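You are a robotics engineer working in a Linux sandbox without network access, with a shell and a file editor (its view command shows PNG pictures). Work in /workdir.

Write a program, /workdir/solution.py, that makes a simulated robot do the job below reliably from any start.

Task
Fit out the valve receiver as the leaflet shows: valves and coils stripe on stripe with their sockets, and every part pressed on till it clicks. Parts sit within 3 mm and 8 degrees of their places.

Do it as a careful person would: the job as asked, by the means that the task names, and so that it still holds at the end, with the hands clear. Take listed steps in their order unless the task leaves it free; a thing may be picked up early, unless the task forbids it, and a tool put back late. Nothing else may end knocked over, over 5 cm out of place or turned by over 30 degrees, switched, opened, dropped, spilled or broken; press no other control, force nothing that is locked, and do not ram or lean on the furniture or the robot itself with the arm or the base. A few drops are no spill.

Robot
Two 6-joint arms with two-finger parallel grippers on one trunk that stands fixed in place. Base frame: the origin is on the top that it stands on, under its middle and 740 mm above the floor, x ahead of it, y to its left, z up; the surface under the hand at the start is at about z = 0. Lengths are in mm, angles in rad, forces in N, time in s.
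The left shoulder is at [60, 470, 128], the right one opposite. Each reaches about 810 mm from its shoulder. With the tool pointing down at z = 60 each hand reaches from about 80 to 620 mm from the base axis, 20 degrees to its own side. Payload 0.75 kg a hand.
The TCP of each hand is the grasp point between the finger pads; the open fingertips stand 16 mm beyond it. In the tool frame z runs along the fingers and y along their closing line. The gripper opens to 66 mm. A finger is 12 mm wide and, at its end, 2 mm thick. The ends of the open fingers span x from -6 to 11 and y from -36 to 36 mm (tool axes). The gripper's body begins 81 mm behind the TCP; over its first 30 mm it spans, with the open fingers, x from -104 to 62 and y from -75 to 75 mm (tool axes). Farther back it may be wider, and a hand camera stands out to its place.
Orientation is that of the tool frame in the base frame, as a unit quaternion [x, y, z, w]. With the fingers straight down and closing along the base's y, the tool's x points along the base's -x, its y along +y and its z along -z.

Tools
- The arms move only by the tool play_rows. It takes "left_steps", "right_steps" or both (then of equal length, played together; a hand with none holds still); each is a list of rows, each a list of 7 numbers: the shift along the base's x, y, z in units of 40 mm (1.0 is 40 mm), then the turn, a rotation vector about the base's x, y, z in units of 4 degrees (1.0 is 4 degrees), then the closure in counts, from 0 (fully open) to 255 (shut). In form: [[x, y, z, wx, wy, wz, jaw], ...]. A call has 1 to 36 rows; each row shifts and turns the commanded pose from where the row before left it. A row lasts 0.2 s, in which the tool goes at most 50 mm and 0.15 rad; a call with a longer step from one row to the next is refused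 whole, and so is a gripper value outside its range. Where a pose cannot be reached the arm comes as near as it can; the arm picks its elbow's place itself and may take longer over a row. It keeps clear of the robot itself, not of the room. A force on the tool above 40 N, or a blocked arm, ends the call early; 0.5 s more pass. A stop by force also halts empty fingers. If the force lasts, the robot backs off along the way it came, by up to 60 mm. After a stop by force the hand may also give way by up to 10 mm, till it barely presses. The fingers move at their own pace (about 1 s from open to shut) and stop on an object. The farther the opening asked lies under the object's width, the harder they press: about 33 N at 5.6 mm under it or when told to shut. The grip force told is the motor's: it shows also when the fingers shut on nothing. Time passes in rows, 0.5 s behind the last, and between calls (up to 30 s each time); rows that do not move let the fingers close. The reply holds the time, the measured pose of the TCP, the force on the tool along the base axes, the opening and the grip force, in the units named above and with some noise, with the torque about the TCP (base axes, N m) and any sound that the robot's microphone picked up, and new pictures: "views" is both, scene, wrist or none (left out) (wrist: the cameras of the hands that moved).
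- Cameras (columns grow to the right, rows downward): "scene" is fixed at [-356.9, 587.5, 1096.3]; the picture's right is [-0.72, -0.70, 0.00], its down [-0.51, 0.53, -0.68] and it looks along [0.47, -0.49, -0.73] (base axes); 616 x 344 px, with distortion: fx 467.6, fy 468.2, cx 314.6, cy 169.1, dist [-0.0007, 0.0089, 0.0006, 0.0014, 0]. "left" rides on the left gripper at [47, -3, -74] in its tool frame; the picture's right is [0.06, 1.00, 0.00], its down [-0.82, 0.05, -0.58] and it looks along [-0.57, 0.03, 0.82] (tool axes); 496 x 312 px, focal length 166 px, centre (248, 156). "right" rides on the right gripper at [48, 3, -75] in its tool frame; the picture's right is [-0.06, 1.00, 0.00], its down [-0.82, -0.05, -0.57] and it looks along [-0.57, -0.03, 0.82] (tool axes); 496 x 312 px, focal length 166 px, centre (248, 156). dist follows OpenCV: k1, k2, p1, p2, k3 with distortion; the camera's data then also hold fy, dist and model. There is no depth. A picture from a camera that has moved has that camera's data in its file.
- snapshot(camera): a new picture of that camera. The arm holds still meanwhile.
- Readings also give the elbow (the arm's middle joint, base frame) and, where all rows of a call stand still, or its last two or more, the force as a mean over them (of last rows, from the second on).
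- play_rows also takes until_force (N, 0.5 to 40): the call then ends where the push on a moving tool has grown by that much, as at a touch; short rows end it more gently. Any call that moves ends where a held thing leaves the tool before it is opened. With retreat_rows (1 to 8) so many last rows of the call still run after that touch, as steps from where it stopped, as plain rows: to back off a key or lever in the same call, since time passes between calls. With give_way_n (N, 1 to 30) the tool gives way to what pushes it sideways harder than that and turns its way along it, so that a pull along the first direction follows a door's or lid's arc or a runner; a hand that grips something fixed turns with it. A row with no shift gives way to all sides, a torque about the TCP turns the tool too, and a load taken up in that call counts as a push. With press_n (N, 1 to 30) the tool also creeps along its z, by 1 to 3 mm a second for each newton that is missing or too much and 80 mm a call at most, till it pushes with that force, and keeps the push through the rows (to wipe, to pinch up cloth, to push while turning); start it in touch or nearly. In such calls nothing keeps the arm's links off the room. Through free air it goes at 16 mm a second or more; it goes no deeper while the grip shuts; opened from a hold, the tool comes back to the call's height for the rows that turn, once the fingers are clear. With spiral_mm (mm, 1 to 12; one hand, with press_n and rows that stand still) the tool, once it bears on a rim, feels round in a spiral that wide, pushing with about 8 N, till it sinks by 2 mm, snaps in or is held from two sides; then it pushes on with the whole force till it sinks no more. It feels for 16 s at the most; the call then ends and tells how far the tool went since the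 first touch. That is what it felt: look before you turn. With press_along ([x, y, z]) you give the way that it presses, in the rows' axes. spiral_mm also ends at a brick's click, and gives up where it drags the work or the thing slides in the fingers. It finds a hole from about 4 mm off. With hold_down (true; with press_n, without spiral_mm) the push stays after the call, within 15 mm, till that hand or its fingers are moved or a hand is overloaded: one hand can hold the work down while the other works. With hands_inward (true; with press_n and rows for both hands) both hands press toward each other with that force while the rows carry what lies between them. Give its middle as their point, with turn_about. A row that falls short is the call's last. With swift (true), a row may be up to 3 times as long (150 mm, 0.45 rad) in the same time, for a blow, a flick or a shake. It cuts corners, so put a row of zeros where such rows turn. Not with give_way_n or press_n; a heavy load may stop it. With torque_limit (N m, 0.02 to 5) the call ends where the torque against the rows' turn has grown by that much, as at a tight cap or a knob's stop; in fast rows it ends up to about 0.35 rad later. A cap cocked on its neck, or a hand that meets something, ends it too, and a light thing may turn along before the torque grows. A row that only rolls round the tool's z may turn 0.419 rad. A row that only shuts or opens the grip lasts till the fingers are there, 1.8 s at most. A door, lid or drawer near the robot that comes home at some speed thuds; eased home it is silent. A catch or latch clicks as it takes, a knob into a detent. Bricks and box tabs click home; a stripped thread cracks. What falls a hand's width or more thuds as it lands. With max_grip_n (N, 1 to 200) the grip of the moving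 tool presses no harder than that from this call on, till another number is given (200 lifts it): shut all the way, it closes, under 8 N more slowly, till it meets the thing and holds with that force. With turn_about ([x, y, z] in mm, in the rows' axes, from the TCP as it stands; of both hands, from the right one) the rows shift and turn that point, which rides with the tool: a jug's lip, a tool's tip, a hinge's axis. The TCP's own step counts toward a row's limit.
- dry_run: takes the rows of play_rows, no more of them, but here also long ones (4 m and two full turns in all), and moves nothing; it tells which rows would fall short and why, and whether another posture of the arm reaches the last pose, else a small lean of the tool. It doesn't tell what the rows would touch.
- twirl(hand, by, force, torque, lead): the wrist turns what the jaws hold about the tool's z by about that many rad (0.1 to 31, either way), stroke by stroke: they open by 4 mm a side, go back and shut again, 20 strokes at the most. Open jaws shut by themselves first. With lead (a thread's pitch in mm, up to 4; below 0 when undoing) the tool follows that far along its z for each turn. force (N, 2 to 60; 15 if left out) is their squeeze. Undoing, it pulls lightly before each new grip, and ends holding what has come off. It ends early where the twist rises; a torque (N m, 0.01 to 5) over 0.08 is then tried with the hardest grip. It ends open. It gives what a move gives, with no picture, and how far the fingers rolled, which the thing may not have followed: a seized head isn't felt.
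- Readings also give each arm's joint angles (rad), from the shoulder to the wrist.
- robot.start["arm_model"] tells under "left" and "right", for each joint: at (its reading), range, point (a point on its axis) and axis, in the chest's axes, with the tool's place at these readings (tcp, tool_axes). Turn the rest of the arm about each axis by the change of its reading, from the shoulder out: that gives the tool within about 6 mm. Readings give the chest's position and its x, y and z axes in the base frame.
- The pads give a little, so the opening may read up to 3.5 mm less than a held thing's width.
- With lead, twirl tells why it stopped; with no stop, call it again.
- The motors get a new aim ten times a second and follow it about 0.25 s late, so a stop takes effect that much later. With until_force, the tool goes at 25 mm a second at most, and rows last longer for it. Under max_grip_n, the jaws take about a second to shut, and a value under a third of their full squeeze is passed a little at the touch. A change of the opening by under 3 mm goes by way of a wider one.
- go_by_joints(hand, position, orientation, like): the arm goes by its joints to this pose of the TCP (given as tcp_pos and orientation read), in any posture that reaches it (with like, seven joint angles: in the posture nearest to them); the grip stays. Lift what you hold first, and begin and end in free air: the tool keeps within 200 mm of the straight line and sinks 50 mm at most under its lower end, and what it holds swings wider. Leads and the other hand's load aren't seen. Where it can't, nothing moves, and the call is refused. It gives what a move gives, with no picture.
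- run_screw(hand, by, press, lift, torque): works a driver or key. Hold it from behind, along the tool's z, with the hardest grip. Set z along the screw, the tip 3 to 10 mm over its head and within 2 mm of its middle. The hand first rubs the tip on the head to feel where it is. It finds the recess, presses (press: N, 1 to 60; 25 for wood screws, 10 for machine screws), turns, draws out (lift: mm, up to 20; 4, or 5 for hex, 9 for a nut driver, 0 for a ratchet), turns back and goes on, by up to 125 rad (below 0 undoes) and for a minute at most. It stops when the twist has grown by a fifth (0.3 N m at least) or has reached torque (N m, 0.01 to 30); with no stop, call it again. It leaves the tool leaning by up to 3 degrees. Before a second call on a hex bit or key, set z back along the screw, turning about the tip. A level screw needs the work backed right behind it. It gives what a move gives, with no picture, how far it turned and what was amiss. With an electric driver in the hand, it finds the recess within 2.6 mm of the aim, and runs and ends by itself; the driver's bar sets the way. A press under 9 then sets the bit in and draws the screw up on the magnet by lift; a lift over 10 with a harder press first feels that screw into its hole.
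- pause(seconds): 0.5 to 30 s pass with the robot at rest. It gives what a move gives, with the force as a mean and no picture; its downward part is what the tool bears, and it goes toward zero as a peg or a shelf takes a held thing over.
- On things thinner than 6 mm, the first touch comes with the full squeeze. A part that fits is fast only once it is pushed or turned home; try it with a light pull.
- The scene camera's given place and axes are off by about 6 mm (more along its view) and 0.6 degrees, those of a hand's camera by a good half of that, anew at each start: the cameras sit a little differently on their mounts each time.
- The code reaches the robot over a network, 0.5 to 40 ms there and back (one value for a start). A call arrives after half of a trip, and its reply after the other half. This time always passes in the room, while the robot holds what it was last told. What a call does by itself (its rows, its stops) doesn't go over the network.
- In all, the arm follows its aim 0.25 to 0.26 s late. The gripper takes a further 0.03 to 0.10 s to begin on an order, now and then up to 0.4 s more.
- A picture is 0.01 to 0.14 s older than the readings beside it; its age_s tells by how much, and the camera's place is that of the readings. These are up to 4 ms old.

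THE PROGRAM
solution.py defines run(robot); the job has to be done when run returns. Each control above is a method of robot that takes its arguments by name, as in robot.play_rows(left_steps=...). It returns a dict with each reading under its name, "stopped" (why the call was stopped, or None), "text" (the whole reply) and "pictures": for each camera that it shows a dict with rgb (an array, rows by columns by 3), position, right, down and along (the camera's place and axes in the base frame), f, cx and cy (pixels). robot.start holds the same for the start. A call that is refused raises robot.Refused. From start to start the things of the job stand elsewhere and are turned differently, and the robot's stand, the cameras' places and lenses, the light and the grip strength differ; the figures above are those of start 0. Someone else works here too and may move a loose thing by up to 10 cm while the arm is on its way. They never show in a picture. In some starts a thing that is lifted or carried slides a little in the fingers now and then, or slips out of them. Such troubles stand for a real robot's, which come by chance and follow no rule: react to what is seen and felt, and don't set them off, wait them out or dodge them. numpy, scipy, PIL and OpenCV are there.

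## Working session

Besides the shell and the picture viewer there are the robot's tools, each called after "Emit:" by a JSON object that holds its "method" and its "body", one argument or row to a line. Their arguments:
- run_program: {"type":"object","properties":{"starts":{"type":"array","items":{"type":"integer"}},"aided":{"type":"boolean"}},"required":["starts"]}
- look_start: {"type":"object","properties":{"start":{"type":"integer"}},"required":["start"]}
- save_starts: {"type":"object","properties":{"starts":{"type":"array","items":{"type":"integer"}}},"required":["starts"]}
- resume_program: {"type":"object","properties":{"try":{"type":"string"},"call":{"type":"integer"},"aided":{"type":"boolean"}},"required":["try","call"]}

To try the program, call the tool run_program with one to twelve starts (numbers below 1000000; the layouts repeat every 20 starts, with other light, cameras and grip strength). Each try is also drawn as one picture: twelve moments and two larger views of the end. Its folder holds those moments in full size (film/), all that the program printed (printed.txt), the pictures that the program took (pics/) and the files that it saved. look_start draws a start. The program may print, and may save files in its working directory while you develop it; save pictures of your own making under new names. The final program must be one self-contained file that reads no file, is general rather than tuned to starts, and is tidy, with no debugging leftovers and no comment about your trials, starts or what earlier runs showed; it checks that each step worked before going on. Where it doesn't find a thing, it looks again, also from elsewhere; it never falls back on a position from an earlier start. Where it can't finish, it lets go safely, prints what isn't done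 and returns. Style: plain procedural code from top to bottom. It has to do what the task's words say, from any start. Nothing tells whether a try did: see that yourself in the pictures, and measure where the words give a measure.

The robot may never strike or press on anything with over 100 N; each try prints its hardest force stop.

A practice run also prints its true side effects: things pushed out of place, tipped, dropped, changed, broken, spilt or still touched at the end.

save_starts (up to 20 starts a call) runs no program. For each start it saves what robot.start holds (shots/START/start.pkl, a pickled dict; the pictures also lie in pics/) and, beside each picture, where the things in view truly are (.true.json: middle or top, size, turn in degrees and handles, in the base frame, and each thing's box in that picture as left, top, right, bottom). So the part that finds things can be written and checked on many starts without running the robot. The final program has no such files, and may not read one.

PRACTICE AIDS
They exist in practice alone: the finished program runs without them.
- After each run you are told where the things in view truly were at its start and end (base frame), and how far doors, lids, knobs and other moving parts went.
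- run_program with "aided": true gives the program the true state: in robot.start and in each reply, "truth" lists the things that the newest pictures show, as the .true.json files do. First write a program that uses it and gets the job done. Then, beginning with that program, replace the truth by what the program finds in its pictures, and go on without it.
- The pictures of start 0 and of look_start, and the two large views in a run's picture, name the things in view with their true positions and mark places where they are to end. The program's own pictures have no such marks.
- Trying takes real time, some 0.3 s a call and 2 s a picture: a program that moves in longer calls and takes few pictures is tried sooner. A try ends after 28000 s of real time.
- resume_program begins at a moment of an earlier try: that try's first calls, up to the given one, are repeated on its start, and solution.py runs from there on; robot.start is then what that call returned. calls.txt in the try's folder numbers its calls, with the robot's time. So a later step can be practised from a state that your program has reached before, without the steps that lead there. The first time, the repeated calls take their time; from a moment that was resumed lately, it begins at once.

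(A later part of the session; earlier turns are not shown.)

```bash
cd /workdir; python3 dev/final.py /workdir/solution.py | head; wc solution.py; sed -n 1,520p solution.py
```

```text
unused local access_cost cost
2385 lines
  2385  15681 121360 solution.py
"""Fits out the valve receiver: valves, cans, coils, crystals and knobs, in the leaflet's order."""
from types import SimpleNamespace as Record

import cv2
import numpy as np

# ---------------------------------------------------------------- poses

UP = np.array([0.0, 0.0, 1.0])


def pose(rotation=np.eye(3), position=(0, 0, 0)):
    m = np.zeros(np.broadcast_shapes(rotation.shape[:-2], np.shape(position)[:-1]) + (4, 4))
    m[..., :3, :3], m[..., :3, 3], m[..., 3, 3] = rotation, position, 1
    return m


def shift(x, y, z):
    return pose(position=(x, y, z))


def turn(vector):
    return cv2.Rodrigues(np.asarray(vector, float))[0]


def turn_vector(rotation):
    sine = np.array([rotation[2, 1] - rotation[1, 2], rotation[0, 2] - rotation[2, 0],
                     rotation[1, 0] - rotation[0, 1]]) / 2
    size, cosine = np.linalg.norm(sine), (np.trace(rotation) - 1) / 2
    if cosine < -0.99:
        return cv2.Rodrigues(np.ascontiguousarray(rotation))[0].ravel()
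    return sine * np.arctan2(size, cosine) / max(size, 1e-12)


def plane_turn(a, i, j):
    m = np.zeros(np.shape(a) + (3, 3)) + np.eye(3)
    m[..., i, i], m[..., i, j], m[..., j, i], m[..., j, j] = np.cos(a), -np.sin(a), np.sin(a), np.cos(a)
    return m


def rx(a):
    return plane_turn(a, 1, 2)


def ry(a):
    return plane_turn(a, 2, 0)


def rz(a):
    return plane_turn(a, 0, 1)


def inverse(m):
    back = np.swapaxes(m[..., :3, :3], -1, -2)
    return pose(back, -(back @ m[..., :3, 3:])[..., 0])


def apply(m, points):
    origin = m[..., :3, 3] if np.ndim(points) == 1 else m[..., None, :3, 3]
    return np.asarray(points) @ np.swapaxes(m[..., :3, :3], -1, -2) + origin


def nudged(m, step):
    """m turned about its own origin by step[:3] and shifted by step[3:], in the outer axes."""
    return pose(turn(step[:3]) @ m[:3, :3], m[:3, 3] + step[3:])


def difference(a, b):
    """The step for which nudged(b, step) is a."""
    return np.r_[turn_vector(a[:3, :3] @ b[:3, :3].T), a[:3, 3] - b[:3, 3]]


def raised(m, height):
    return shift(0, 0, height) @ m


def unit(v):
    return v / np.maximum(np.linalg.norm(v, axis=-1, keepdims=True), 1e-12)


def wrap(a):
    return (a + np.pi) % (2 * np.pi) - np.pi


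def leaning(heading, lean):
    """Tool axes: fingers down, then leant towards the heading with the camera underneath (degrees)."""
    return rz(np.radians(heading)) @ ry(np.pi - np.radians(lean))


# ---------------------------------------------------------------- solids

GLASS, MIRROR = (115, 120, 118), (125, 125, 125)


def tinted(colour):
    return colour + 0.4 * (GLASS - colour)


def box(x0, x1, y0, y1, z0, z1, side=(0, 0, 0), top=None):
    return Record(round=False, pose=shift((x0 + x1) / 2, (y0 + y1) / 2, (z0 + z1) / 2),
                  size=np.array([x1 - x0, y1 - y0, z1 - z0]) / 2, side=side, top=top or side)


def cone(x, y, z0, z1, r0, r1, side=(0, 0, 0), top=None):
    return Record(round=True, pose=shift(x, y, z0), size=np.array([z1 - z0, r0, r1], float),
                  side=side, top=top or side)


def placed(m, solids):
    return [Record(round=s.round, pose=m @ s.pose, size=s.size, side=s.side, top=s.top) for s in solids]


def bounds(s):
    """Middle and radius of a ball round the solid."""
    if s.round:
        return s.pose[:3, 3] + s.pose[:3, 2] * s.size[0] / 2, np.hypot(s.size[0] / 2, s.size[1:].max())
    return s.pose[:3, 3], np.linalg.norm(s.size)


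def distance(solids, points, far=40.0):
    """Signed distance of each point from the nearest solid, up to far."""
    best = np.full(len(points), far)
    if not len(points):
        return best
    low, high = points.min(0) - far, points.max(0) + far
    for s in solids:
        middle, radius = bounds(s)
        if (middle + radius < low).any() or (middle - radius > high).any():
            continue
        p = (points - s.pose[:3, 3]) @ s.pose[:3, :3]
        if s.round:
            height, r0, r1 = s.size
            radius = r0 + (r1 - r0) * np.clip(p[:, 2] / height, 0, 1)
            out = np.stack([np.hypot(p[:, 0], p[:, 1]) - radius, np.abs(p[:, 2] - height / 2) - height / 2])
        else:
            out = (np.abs(p) - s.size).T
        best = np.minimum(best, np.sqrt((np.maximum(out, 0) ** 2).sum(0)) + np.minimum(out.max(0), 0))
    return best


def ray_hits(s, origin, rays):
    """Distance along each ray to the solid, and whether it meets an end face."""
    o = (origin - s.pose[:3, 3]) @ s.pose[:3, :3]
    d = rays @ s.pose[:3, :3]
    d = np.where(np.abs(d) < 1e-9, 1e-9, d)
    if not s.round:
        entry = (-np.sign(d) * s.size - o) / d
        near, far = entry.max(1), ((np.sign(d) * s.size - o) / d).min(1)
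        return np.where((near < far) & (near > 0), near, np.inf), entry.argmax(1) == 2
    height, r0, r1 = s.size
    slope = (r1 - r0) / height
    radius = r0 + slope * o[2]
    a = d[:, 0] ** 2 + d[:, 1] ** 2 - (slope * d[:, 2]) ** 2
    b = o[0] * d[:, 0] + o[1] * d[:, 1] - radius * slope * d[:, 2]
    root = b * b - a * (o[0] ** 2 + o[1] ** 2 - radius ** 2)
    wall = (-b - np.sqrt(np.maximum(root, 0))) / np.where(np.abs(a) < 1e-12, 1e-12, a)
    z = o[2] + wall * d[:, 2]
    wall = np.where((root > 0) & (z >= 0) & (z <= height) & (wall > 0), wall, np.inf)
    upward = d[:, 2] > 0
    end = (np.where(upward, 0, height) - o[2]) / d[:, 2]
    inside = np.hypot(o[0] + end * d[:, 0], o[1] + end * d[:, 1]) <= np.where(upward, r0, r1)
    end = np.where(inside & (end > 0), end, np.inf)
    return np.minimum(wall, end), end < wall


def cast(solids, origin, rays):
    """Distance, index and colour of the first opaque solid that each ray meets, and whether glass is before it."""
    depth, index, colour = np.full(len(rays), np.inf), np.full(len(rays), -1), np.full((len(rays), 3), 110.0)
    glass = depth.copy()
    for i, s in enumerate(solids):
        middle, radius = bounds(s)
        to = middle - origin
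        spare = to @ to - radius ** 2
        near = np.nonzero(rays @ to > np.sqrt(spare))[0] if spare > 0 else np.arange(len(rays))
        if len(near) and s.side is GLASS:
            glass[near] = np.minimum(glass[near], ray_hits(s, origin, rays[near])[0])
        elif len(near):
            t, end = ray_hits(s, origin, rays[near])
            first = t < depth[near]
            near = near[first]
            depth[near], index[near] = t[first], i
            colour[near] = np.where(end[first, None], s.top, s.side)
    return depth, index, np.where((glass < depth)[:, None], tinted(colour), colour), glass < depth


def outline(s, origin, spacing):
    """Points and tangents along the edges of the solid as seen from origin, spacing (rad) apart."""
    o = (origin - s.pose[:3, 3]) @ s.pose[:3, :3]
    step = np.clip(spacing * np.linalg.norm(o), 0.5, 12)
    lines, points, tangents = [], [np.zeros((0, 3))], [np.zeros((0, 3))]
    if s.round:
        height, r0, r1 = s.size
        for z, r in ((0, r0), (height, r1))[int(height < 1):]:
            a = np.linspace(0, 2 * np.pi, int(np.clip(2 * np.pi * r / step, 6, 64)), endpoint=False)
            points.append(np.stack([r * np.cos(a), r * np.sin(a), z + 0 * a], 1))
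            tangents.append(np.stack([-np.sin(a), np.cos(a), 0 * a], 1))
        cosine = (r0 + (r1 - r0) * o[2] / height) / max(np.hypot(o[0], o[1]), 1e-6)
        for sign in (-1, 1) if abs(cosine) < 1 else ():
            out = rz(np.arctan2(o[1], o[0]) + sign * np.arccos(cosine))[:, 0]
            lines.append((out * r0, out * r1 + UP * height))
    else:
        for along, b, c in ((0, 1, 2), (1, 2, 0), (2, 0, 1)):
            for sb, sc in ((-1, -1), (-1, 1), (1, -1), (1, 1)):
                if o[b] * sb > s.size[b] or o[c] * sc > s.size[c]:
                    middle, half = np.zeros(3), np.eye(3)[along] * s.size[along]
                    middle[b], middle[c] = sb * s.size[b], sc * s.size[c]
                    lines.append((middle - half, middle + half))
    for a, b in lines:
        count = int(min(np.linalg.norm(b - a) / step, 60))
        if count:
            points.append(a + (np.arange(count)[:, None] + 0.5) / count * (b - a))
            tangents.append(np.tile(unit(b - a), (count, 1)))
    return apply(s.pose, np.vstack(points)), np.vstack(tangents) @ s.pose[:3, :3].T


def skin(s, step):
    """Points spread over the surface of the solid."""
    if s.round:
        height, r0, r1 = s.size
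        a = np.linspace(0, 2 * np.pi, 12, endpoint=False)
        rings = [np.stack([r * np.cos(a), r * np.sin(a), t * height + 0 * a], 1)
                 for t in np.linspace(0, 1, int(height / step) + 2) for r in [r0 + (r1 - r0) * t]]
        return apply(s.pose, np.vstack(rings + [[0, 0, 0], [0, 0, height]]))
    grid = np.stack(np.meshgrid(*[np.linspace(-h, h, int(2 * h / step) + 2) for h in s.size]), -1).reshape(-1, 3)
    return apply(s.pose, grid[(np.abs(grid) > s.size - 1e-6).any(1)])


# ---------------------------------------------------------------- the receiver, from the middle of its work board

BOARD_TOP, DECK, SOCKET_TOP, HOLDER_TOP, RING_TOP, RING_FOOT = 9.0, 59.0, 74.3, 71.2, 24.3, 11.0
SOCKETS = {"V1": (58, 116), "RED": (58, 52), "V2": (58, -12), "GREEN": (0, 84), "OUTPUT": (-2, 14), "RECT": (-8, -56)}
HOLDERS = {"BLUE": (-62, 40), "YELLOW": (-62, -16)}
SHAFTS = {"GAIN": (-58, 112), "TUNE": (-58, -100)}
RINGS = [(-5, 190), (-5, 255), (-5, -186), (-5, -252), (98, -184), (98, -250)]
SLOTS = [(-100, -252), (-100, -186)]
TABLE = [box(-150, 900, -900, 900, -40, 0, (165, 158, 140))]
PAPER = (165, 161, 152)
LEAFLET = [box(0, 193, -210, 210, 0, 4, PAPER)] + placed(pose(ry(np.radians(27)), (10.5, 0, 2)),
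                                                         [box(0, 1, -210, 210, 0, 297, PAPER)])


def receiver_solids():
    """The board with its rings and slots, and the bare chassis."""
    wood, wood_side = (145, 114, 80), (60, 46, 33)
    solids = [box(-158, 158, -287.5, 287.5, 0, BOARD_TOP, (110, 85, 58), (58, 80, 100)),
              box(-87.2, 87.2, -144, 144, BOARD_TOP, DECK, (42, 47, 48), (98, 103, 99)),
              box(22.3, 81.6, -137.6, -68.6, DECK, 120, (25, 25, 25), (42, 42, 42)),
              cone(-16, -123.7, DECK, 101.4, 13, 13, (75, 75, 73), (125, 125, 122)),
              box(-155.6, -146, -55.2, 55.2, BOARD_TOP, BOARD_TOP + 0.2, (185, 185, 175))]
    for x, y in SOCKETS.values():
        solids += [cone(x, y, DECK, SOCKET_TOP, 17.5, 17.5, (32, 21, 16), (70, 48, 40)),
                   cone(x, y, SOCKET_TOP, SOCKET_TOP + 0.1, 3.9, 3.9, (10, 8, 8)),
                   cone(x - 14.1, y, SOCKET_TOP, SOCKET_TOP + 0.2, 1.9, 1.9, (190, 185, 175)),
                   box(x - 17.9, x - 17, y - 1.7, y + 1.7, DECK + 1.5, SOCKET_TOP - 1.2, (140, 138, 130))]
    for (x, y), label in zip(HOLDERS.values(), ((48, 66, 115), (165, 128, 45))):
        solids += [box(x - 7.6, x + 7.6, y - 15, y + 15, DECK, HOLDER_TOP, (105, 100, 90), (215, 212, 197)),
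                   box(x - 17, x - 11, y - 15, y + 15, DECK, DECK + 0.2, label)]
    for x, y in SHAFTS.values():
        solids += [cone(x, y, DECK, DECK + 4.6, 6.3, 6.3, (55, 46, 27), (110, 86, 40)),
                   cone(x, y, DECK + 4.6, DECK + 20.5, 2.6, 2.6, (72, 68, 60), (135, 135, 133))]
    for x, y in RINGS:
        solids += [cone(x, y, BOARD_TOP, RING_TOP, 14.9, 14.9, wood_side, wood),
                   cone(x, y, RING_TOP, RING_TOP + 0.1, 11.4, 11.4, (45, 41, 35))]
    for x, y in SLOTS:
        solids += [box(x + d - 3.5, x + d + 3.5, y - 15, y + 15, BOARD_TOP, 20.7, wood_side, wood) for d in (-5.4, 5.4)]
    return solids


# ---------------------------------------------------------------- the parts: foot at the origin, stripe towards -y

BLACK, STEEL, COPPER = (32, 31, 30), (140, 140, 138), (100, 50, 18)


def lathe(profile, side, top=None):
    return [cone(0, 0, z0, z1, r0, r1, side, top) for (z0, r0), (z1, r1) in zip(profile, profile[1:]) if z1 > z0]


def octal_base(radius, colour):
    return lathe([(14.7, radius), (30.6, radius)], colour) + lathe([(1, 3.7), (14.7, 3.7)], colour)


def electrodes(low, high, width, depth, mica):
    discs = [cone(0, 0, z - 0.2, z + 0.2, mica, mica, (95, 95, 92)) for z in (low, high)]
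    return discs + [box(-width / 2, width / 2, -depth / 2, depth / 2, low, high, (35, 35, 37))]


def new_kind(name, solids, hull, holds, **traits):
    """holds: heights and widths at which to grip. entry: the way from the first touch to the seat. stripe: its radius.
    symmetry: the turn after which it fits again. bite: how far the fingertips may pass its axis when it lies.
    berth: the room to leave round it once it is seated, if a brush unseats it."""
    points = np.vstack([skin(s, 12) for s in hull])
    usual = dict(stripe=None, symmetry=360, turn_step=15, entry=13, bite=12, best_slant=24, best_height=22, berth=[],
                 pins=14.7, length=points[:, 2].max(), widest=2 * points[:, 0].max(), lying=points[:, 1].max())
    return Record(name=name, solids=solids, hull=hull, points=points, holds=holds, **{**usual, **traits})


def small_valve():
    solids = (octal_base(15.25, BLACK) + lathe([(30.6, 14.2), (70.8, 14.1), (75.5, 12.8)], GLASS)
              + electrodes(41.2, 66.5, 12.7, 7, 9) + lathe([(75.5, 12.7), (79.6, 9.3), (82.1, 3.7)], (60, 62, 63)))
    hull = lathe([(0, 10), (14, 10), (14, 15), (30, 15), (30, 14), (72, 14), (82, 7)], BLACK)
    return new_kind("small valve", solids, hull, [(24.5, 30), (38, 28), (52, 28), (65, 28)], stripe=15.7)


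def tall_valve():
    bulb = [(30.6, 15.3), (50, 20), (64, 22.2), (78, 20), (91, 15.3), (102, 14.4)]
    solids = (octal_base(16.6, (75, 36, 28)) + lathe(bulb, GLASS) + electrodes(40.8, 82.2, 20, 10, 13.1)
              + lathe([(102, 14.3), (109, 10.5), (112, 5)], (60, 62, 63)))
    hull = lathe([(0, 10), (14, 10), (14, 16.5), (34, 16.5)] + bulb[1:4] + [(102, 15), (112, 8)], BLACK)
    return new_kind("tall valve", solids, hull, [(24, 33), (64, 44), (97, 32)], stripe=17)


def metal_valve():
    body = [(30.6, 16.5), (33.7, 16.5), (33.7, 12.9), (81, 12.9), (84.3, 10.8)]
    hull = lathe([(0, 10), (14, 10), (14, 15), (30.6, 15)] + body, BLACK)
    return new_kind("black metal valve", octal_base(15.3, BLACK) + lathe(body, BLACK), hull,
                    [(23.5, 30.3), (46, 26), (60, 26), (73, 26)], stripe=15.7)


def coil(name, colour, winding):
    solids = (octal_base(15.3, colour) + lathe([(30.6, 15), (78, 15), (78, 16.8), (80.3, 16.8)], colour)
              + lathe([(z, 15.4) for z in winding], COPPER))
    hull = lathe([(0, 10), (14, 10), (14, 15), (77, 15), (77, 16.5), (80, 16.5)], BLACK)
    return new_kind(name, solids, hull, [(24.5, 30), (37, 30), (52, 30), (66, 30)], stripe=15.7)


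def crystal(name, colour):
    solids = [box(-10.1, 10.1, -4.8, 4.8, 10.2, 38.8, colour), box(-7.8, 7.8, -5, 5, 16.4, 35.1, MIRROR)]
    solids += [cone(x, 0, 0.3, 10.2, 0.8, 0.8, MIRROR) for x in (-6.2, 6.2)]
    return new_kind(name, solids, [solids[0], box(-7, 7, -2, 2, 0, 10)], [(18, 20), (24, 20), (31, 20)],
                    symmetry=180, turn_step=90, pins=10.2, entry=9.5, bite=3.2, best_slant=45, best_height=24)


def can():
    solids = lathe([(0, 21.1), (91.5, 21.1), (93, 19.5)], MIRROR)
    return new_kind("screening can", solids, solids, [(22, 42), (38, 42), (54, 42), (70, 42)], symmetry=15, entry=86,
                    pins=0, best_slant=32, best_height=50, berth=lathe([(0, 24), (99, 24)], MIRROR))


def knob():
    body = lathe([(0, 15), (17, 14.7), (21, 12.3)], BLACK)
    return new_kind("fluted knob", body + lathe([(21, 8.5), (21.2, 8.5)], STEEL), body, [(10, 30)], symmetry=15,
                    entry=14, pins=0.1, best_slant=20, best_height=7)


KINDS = {kind.name: kind for kind in (
    small_valve(), can(), coil("green coil", (28, 85, 42), (37.5, 47)), coil("red coil", (140, 36, 32), (37.2, 55.2)),
    metal_valve(), tall_valve(), crystal("yellow crystal", (140, 108, 25)), crystal("blue crystal", (30, 44, 100)),
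    knob())}

# the leaflet's steps: which kind goes where, and how high its foot then is
STEPS = [("small valve", SOCKETS["V1"], 61), ("small valve", SOCKETS["V2"], 61),
         ("screening can", SOCKETS["V1"], 59), ("screening can", SOCKETS["V2"], 59),
         ("red coil", SOCKETS["RED"], 61), ("green coil", SOCKETS["GREEN"], 61),
         ("tall valve", SOCKETS["OUTPUT"], 61), ("black metal valve", SOCKETS["RECT"], 61),
         ("yellow crystal", HOLDERS["YELLOW"], 61.7), ("blue crystal", HOLDERS["BLUE"], 61.7),
         ("fluted knob", SHAFTS["GAIN"], 65.8), ("fluted knob", SHAFTS["TUNE"], 65.8)]


def new_part(kind, m):
    """evidence: for a stripe at each degree round it. promise, ends: how sure its pose is, and which end is which."""
    return Record(kind=kind, pose=m, stripe=0.0, evidence=np.zeros(360), views=[], hand=None, seated=False,
                  lost=False, trusted=False, promise=0.0, ends=0.0, failures=[], second_thoughts=0)


# ---------------------------------------------------------------- arms

SHOULDERS = {"left": np.array([60.0, 470, 128]), "right": np.array([60.0, -470, 128])}
JOINT_SIGNS = {"left": np.array([-1, 1, 1, -1, 1, -1]), "right": np.ones(6)}
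UPPER_ARM, FOREARM, HAND_LENGTH = np.array([59.55, 0, 300]), 300.0, 199.75
JOINT_LOW = np.array([-2.6, -1.7, 0.55, -2.9, 0.3, -2.95])
JOINT_HIGH = np.array([2.6, 1.17, 2.75, 2.9, 2.13, 2.95])
JOINT_PLAY = np.array([0.004, 0.014, 0.009, 0.004, 0.0045, 0.0045])
JOINT_STIFFNESS = np.array([100e3, 240e3, 380e3, 70e3, 110e3, 9e3])
FULL_OPENING, ELBOW_ROOM, SWOOP, STILL = 66.0, 100.0, 24.0, np.zeros(6)
HAND_BODY = [box(-32, 30, -75, 75, -116, -81), box(34, 62, -14, 14, -97, -71),
             box(-110, -58, -22, 22, -146, -97), box(-38, 38, -38, 38, -215, -116)]
BODY_POINTS = np.vstack([skin(s, 22) for s in HAND_BODY])
# cross-sections of a finger: z, x from and to, y from and to beyond half the opening
FINGER = np.array([[16, -3, 10, 0, 2.5], [8, -6, 11, 0.7, 5.5], [0, -8, 13, 1.5, 9], [-12, -12, 15, 2.7, 14],
                   [-26, -16, 18, 4, 19.5], [-39, -21, 21, 5.5, 25], [-48, -25, 27, 6.5, 27],
                   [-58, -25, 25, 7.5, 28], [-70, -23, 21, 8, 28]])
FINGER_POINTS = np.array([(x, y, z) for z, x0, x1, y0, y1 in FINGER for x in (x0, (x0 + x1) / 2, x1)
                          for y in (y0, y1)])

robot = None
world = Record(reading={}, clicked=False, hands={}, parts=[], missing=[name for name, _, _ in STEPS], board=None,
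               receiver=[], fixtures=[], heights=None, latched=0, last_pop=None)


def forward(side, q):
    upper = rz(q[..., 0]) @ ry(q[..., 1])
    fore = upper @ ry(q[..., 2])
    rotation = fore @ rz(q[..., 3]) @ ry(q[..., 4]) @ rz(q[..., 5])
    return pose(rotation, SHOULDERS[side] + upper @ UPPER_ARM + fore[..., 2] * FOREARM + rotation[..., 2] * HAND_LENGTH)


def backward(side, m):
    """Joint angles (elbow up) for tool poses; the elbow is straight where the arm is too short."""
    x, y, z = np.moveaxis(m[..., :3, 3] - HAND_LENGTH * m[..., :3, 2] - SHOULDERS[side], -1, 0)
    upper, crank = np.linalg.norm(UPPER_ARM), np.arctan2(UPPER_ARM[0], UPPER_ARM[2])
    cosine = np.clip((x * x + y * y + z * z - upper ** 2 - FOREARM ** 2) / (2 * upper * FOREARM), -1, 1)
    waist, bend = np.arctan2(y, x), np.arccos(cosine)
    shoulder = np.arctan2(np.hypot(x, y), z) - crank - np.arctan2(FOREARM * np.sin(bend), upper + FOREARM * cosine)
    w = ry(-shoulder - bend - crank) @ rz(-waist) @ m[..., :3, :3]
    return np.stack([waist, shoulder, bend + crank, np.arctan2(w[..., 1, 2], w[..., 0, 2]),
                     np.arccos(np.clip(w[..., 2, 2], -1, 1)), np.arctan2(w[..., 2, 1], -w[..., 2, 0])], -1)


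def tool_pose(reading, side):
    quaternion = unit(np.array(reading[side + "_orientation"]))
    half = np.arctan2(np.linalg.norm(quaternion[:3]), quaternion[3])
    return pose(turn(2 * half * unit(quaternion[:3])), reading[side + "_tcp_pos"])


def jacobian(side, q):
    """How the tool is nudged by each joint."""
    upper, fore = rz(q[0]) @ ry(q[1]), rz(q[0]) @ ry(q[1] + q[2])
    tip = forward(side, q)
    axes = np.array([UP, upper[:, 1], upper[:, 1], fore[:, 2], (fore @ rz(q[3]))[:, 1], tip[:3, 2]])
    wrist = tip[:3, 3] - HAND_LENGTH * tip[:3, 2]
    points = np.array([SHOULDERS[side]] * 2 + [SHOULDERS[side] + upper @ UPPER_ARM] + [wrist] * 3)
    return np.vstack([axes.T, np.cross(axes, tip[:3, 3] - points).T])


def read_joints(hand):
    """The joint angles, refined by the more exact reading of the tool's position."""
    q = np.delete(world.reading[hand.side + "_joint angles"], 2) * JOINT_SIGNS[hand.side]
    weight = np.array([1, 1, 1, 0.008, 0.008, 0.008])
    slope = jacobian(hand.side, q) * weight[:, None]
    miss = difference(tool_pose(world.reading, hand.side), forward(hand.side, q)) * weight
    return q + np.linalg.solve(slope.T @ slope + np.eye(6), slope.T @ miss)


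def opening(hand):
    return world.reading[hand.side + "_gripper_width"]


def base_error(hand, errors):
    return nudged(shift(*SHOULDERS[hand.side]), errors[6:12]) @ shift(*-SHOULDERS[hand.side])


def tool_at(hand, q, errors=None):
    """Where the tool truly is at these readings. errors: of the joints, the arm's base and the camera's mount."""
    errors = hand.errors if errors is None else errors
    return base_error(hand, errors) @ forward(hand.side, q + errors[:6])


def tool(hand):
    return tool_at(hand, read_joints(hand))


def mount(hand, errors=None):
    return nudged(hand.mount, (hand.errors if errors is None else errors)[12:])


def joints_for(hand, m):
    """The readings at which the tool truly is at m."""
    return backward(hand.side, inverse(base_error(hand, hand.errors)) @ m) - hand.errors[:6]


def leeway(q):
    """How far the joints are from the ends of their ranges, and the elbow from leaning too far out towards a wall."""
    behind = np.minimum(UPPER_ARM[0] * np.cos(q[..., 1]) + UPPER_ARM[2] * np.sin(q[..., 1]), 0)
    elbow = (ELBOW_ROOM + behind * np.abs(np.sin(q[..., 0]))) / 150
    return np.minimum(np.minimum(q - JOINT_LOW, JOINT_HIGH - q).min(-1), elbow)


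def finger_points(width):
    one = FINGER_POINTS + np.multiply.outer(width, [[0, 0.5, 0]])
    return np.concatenate([one, one * [1, -1, 1]], -2)


def jaw_count(width):
    return float(np.clip(255 * (1 - width / FULL_OPENING), 0, 255))


def take_reply(reply):
    """Keeps the readings, and counts the parts that are heard to snap in or to pop out."""
    world.reading = {**world.reading, "stopped": None, **reply}
    for sound in str(reply.get("heard")).split(","):
        change = ("snap" in sound or "click" in sound) - ("pop" in sound)
        if change:
            world.latched, world.clicked = world.latched + change, change > 0
        if change < 0:
            world.last_pop = np.array([reply[side + "_tcp_pos"] for side in SHOULDERS])
    return world.reading


def play(hand, rows, **options):
    return take_reply(robot.play_rows(**{hand.side + "_steps": rows}, **options))


def drive(hand, path, rest=0, **options):
    """Plays a path of joint readings, leading each joint by its play so that friction does not hold it back."""
    q = read_joints(hand)
    for start in range(0, len(path), 32):
        before, slack, rows = q, hand.slack, []
        aim = forward(hand.side, q + slack)
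        for target in path[start:start + 32]:
            moving = np.abs(target - q) > 0.0006
            slack = np.where(moving, np.sign(target - q) * JOINT_PLAY, slack)
            q = np.where(moving, target, q)
            step = difference(forward(hand.side, q + slack), aim)
            aim = forward(hand.side, q + slack)
            count = int(max(np.linalg.norm(step[:3]) / 0.148, np.linalg.norm(step[3:]) / 49.5)) + 1
            rows += [[*step[3:] / 40 / count, *np.degrees(step[:3]) / 4 / count, hand.jaw]] * count
        rows += [[0, 0, 0, 0, 0, 0, hand.jaw]] * rest * (start + 32 >= len(path))
        for first in range(0, len(rows), 36):
            if play(hand, rows[first:first + 36], **options)["stopped"]:
                break
        reached = read_joints(hand)
        hand.slack = np.where(np.abs(reached - before) > 0.03, slack,
                              np.clip(slack + q - reached, -1.2 * JOINT_PLAY, 1.2 * JOINT_PLAY))
        if world.reading["stopped"]:
            return False
        q = reached
    return True


def line_path(hand, start, goal, step=25.0):
```

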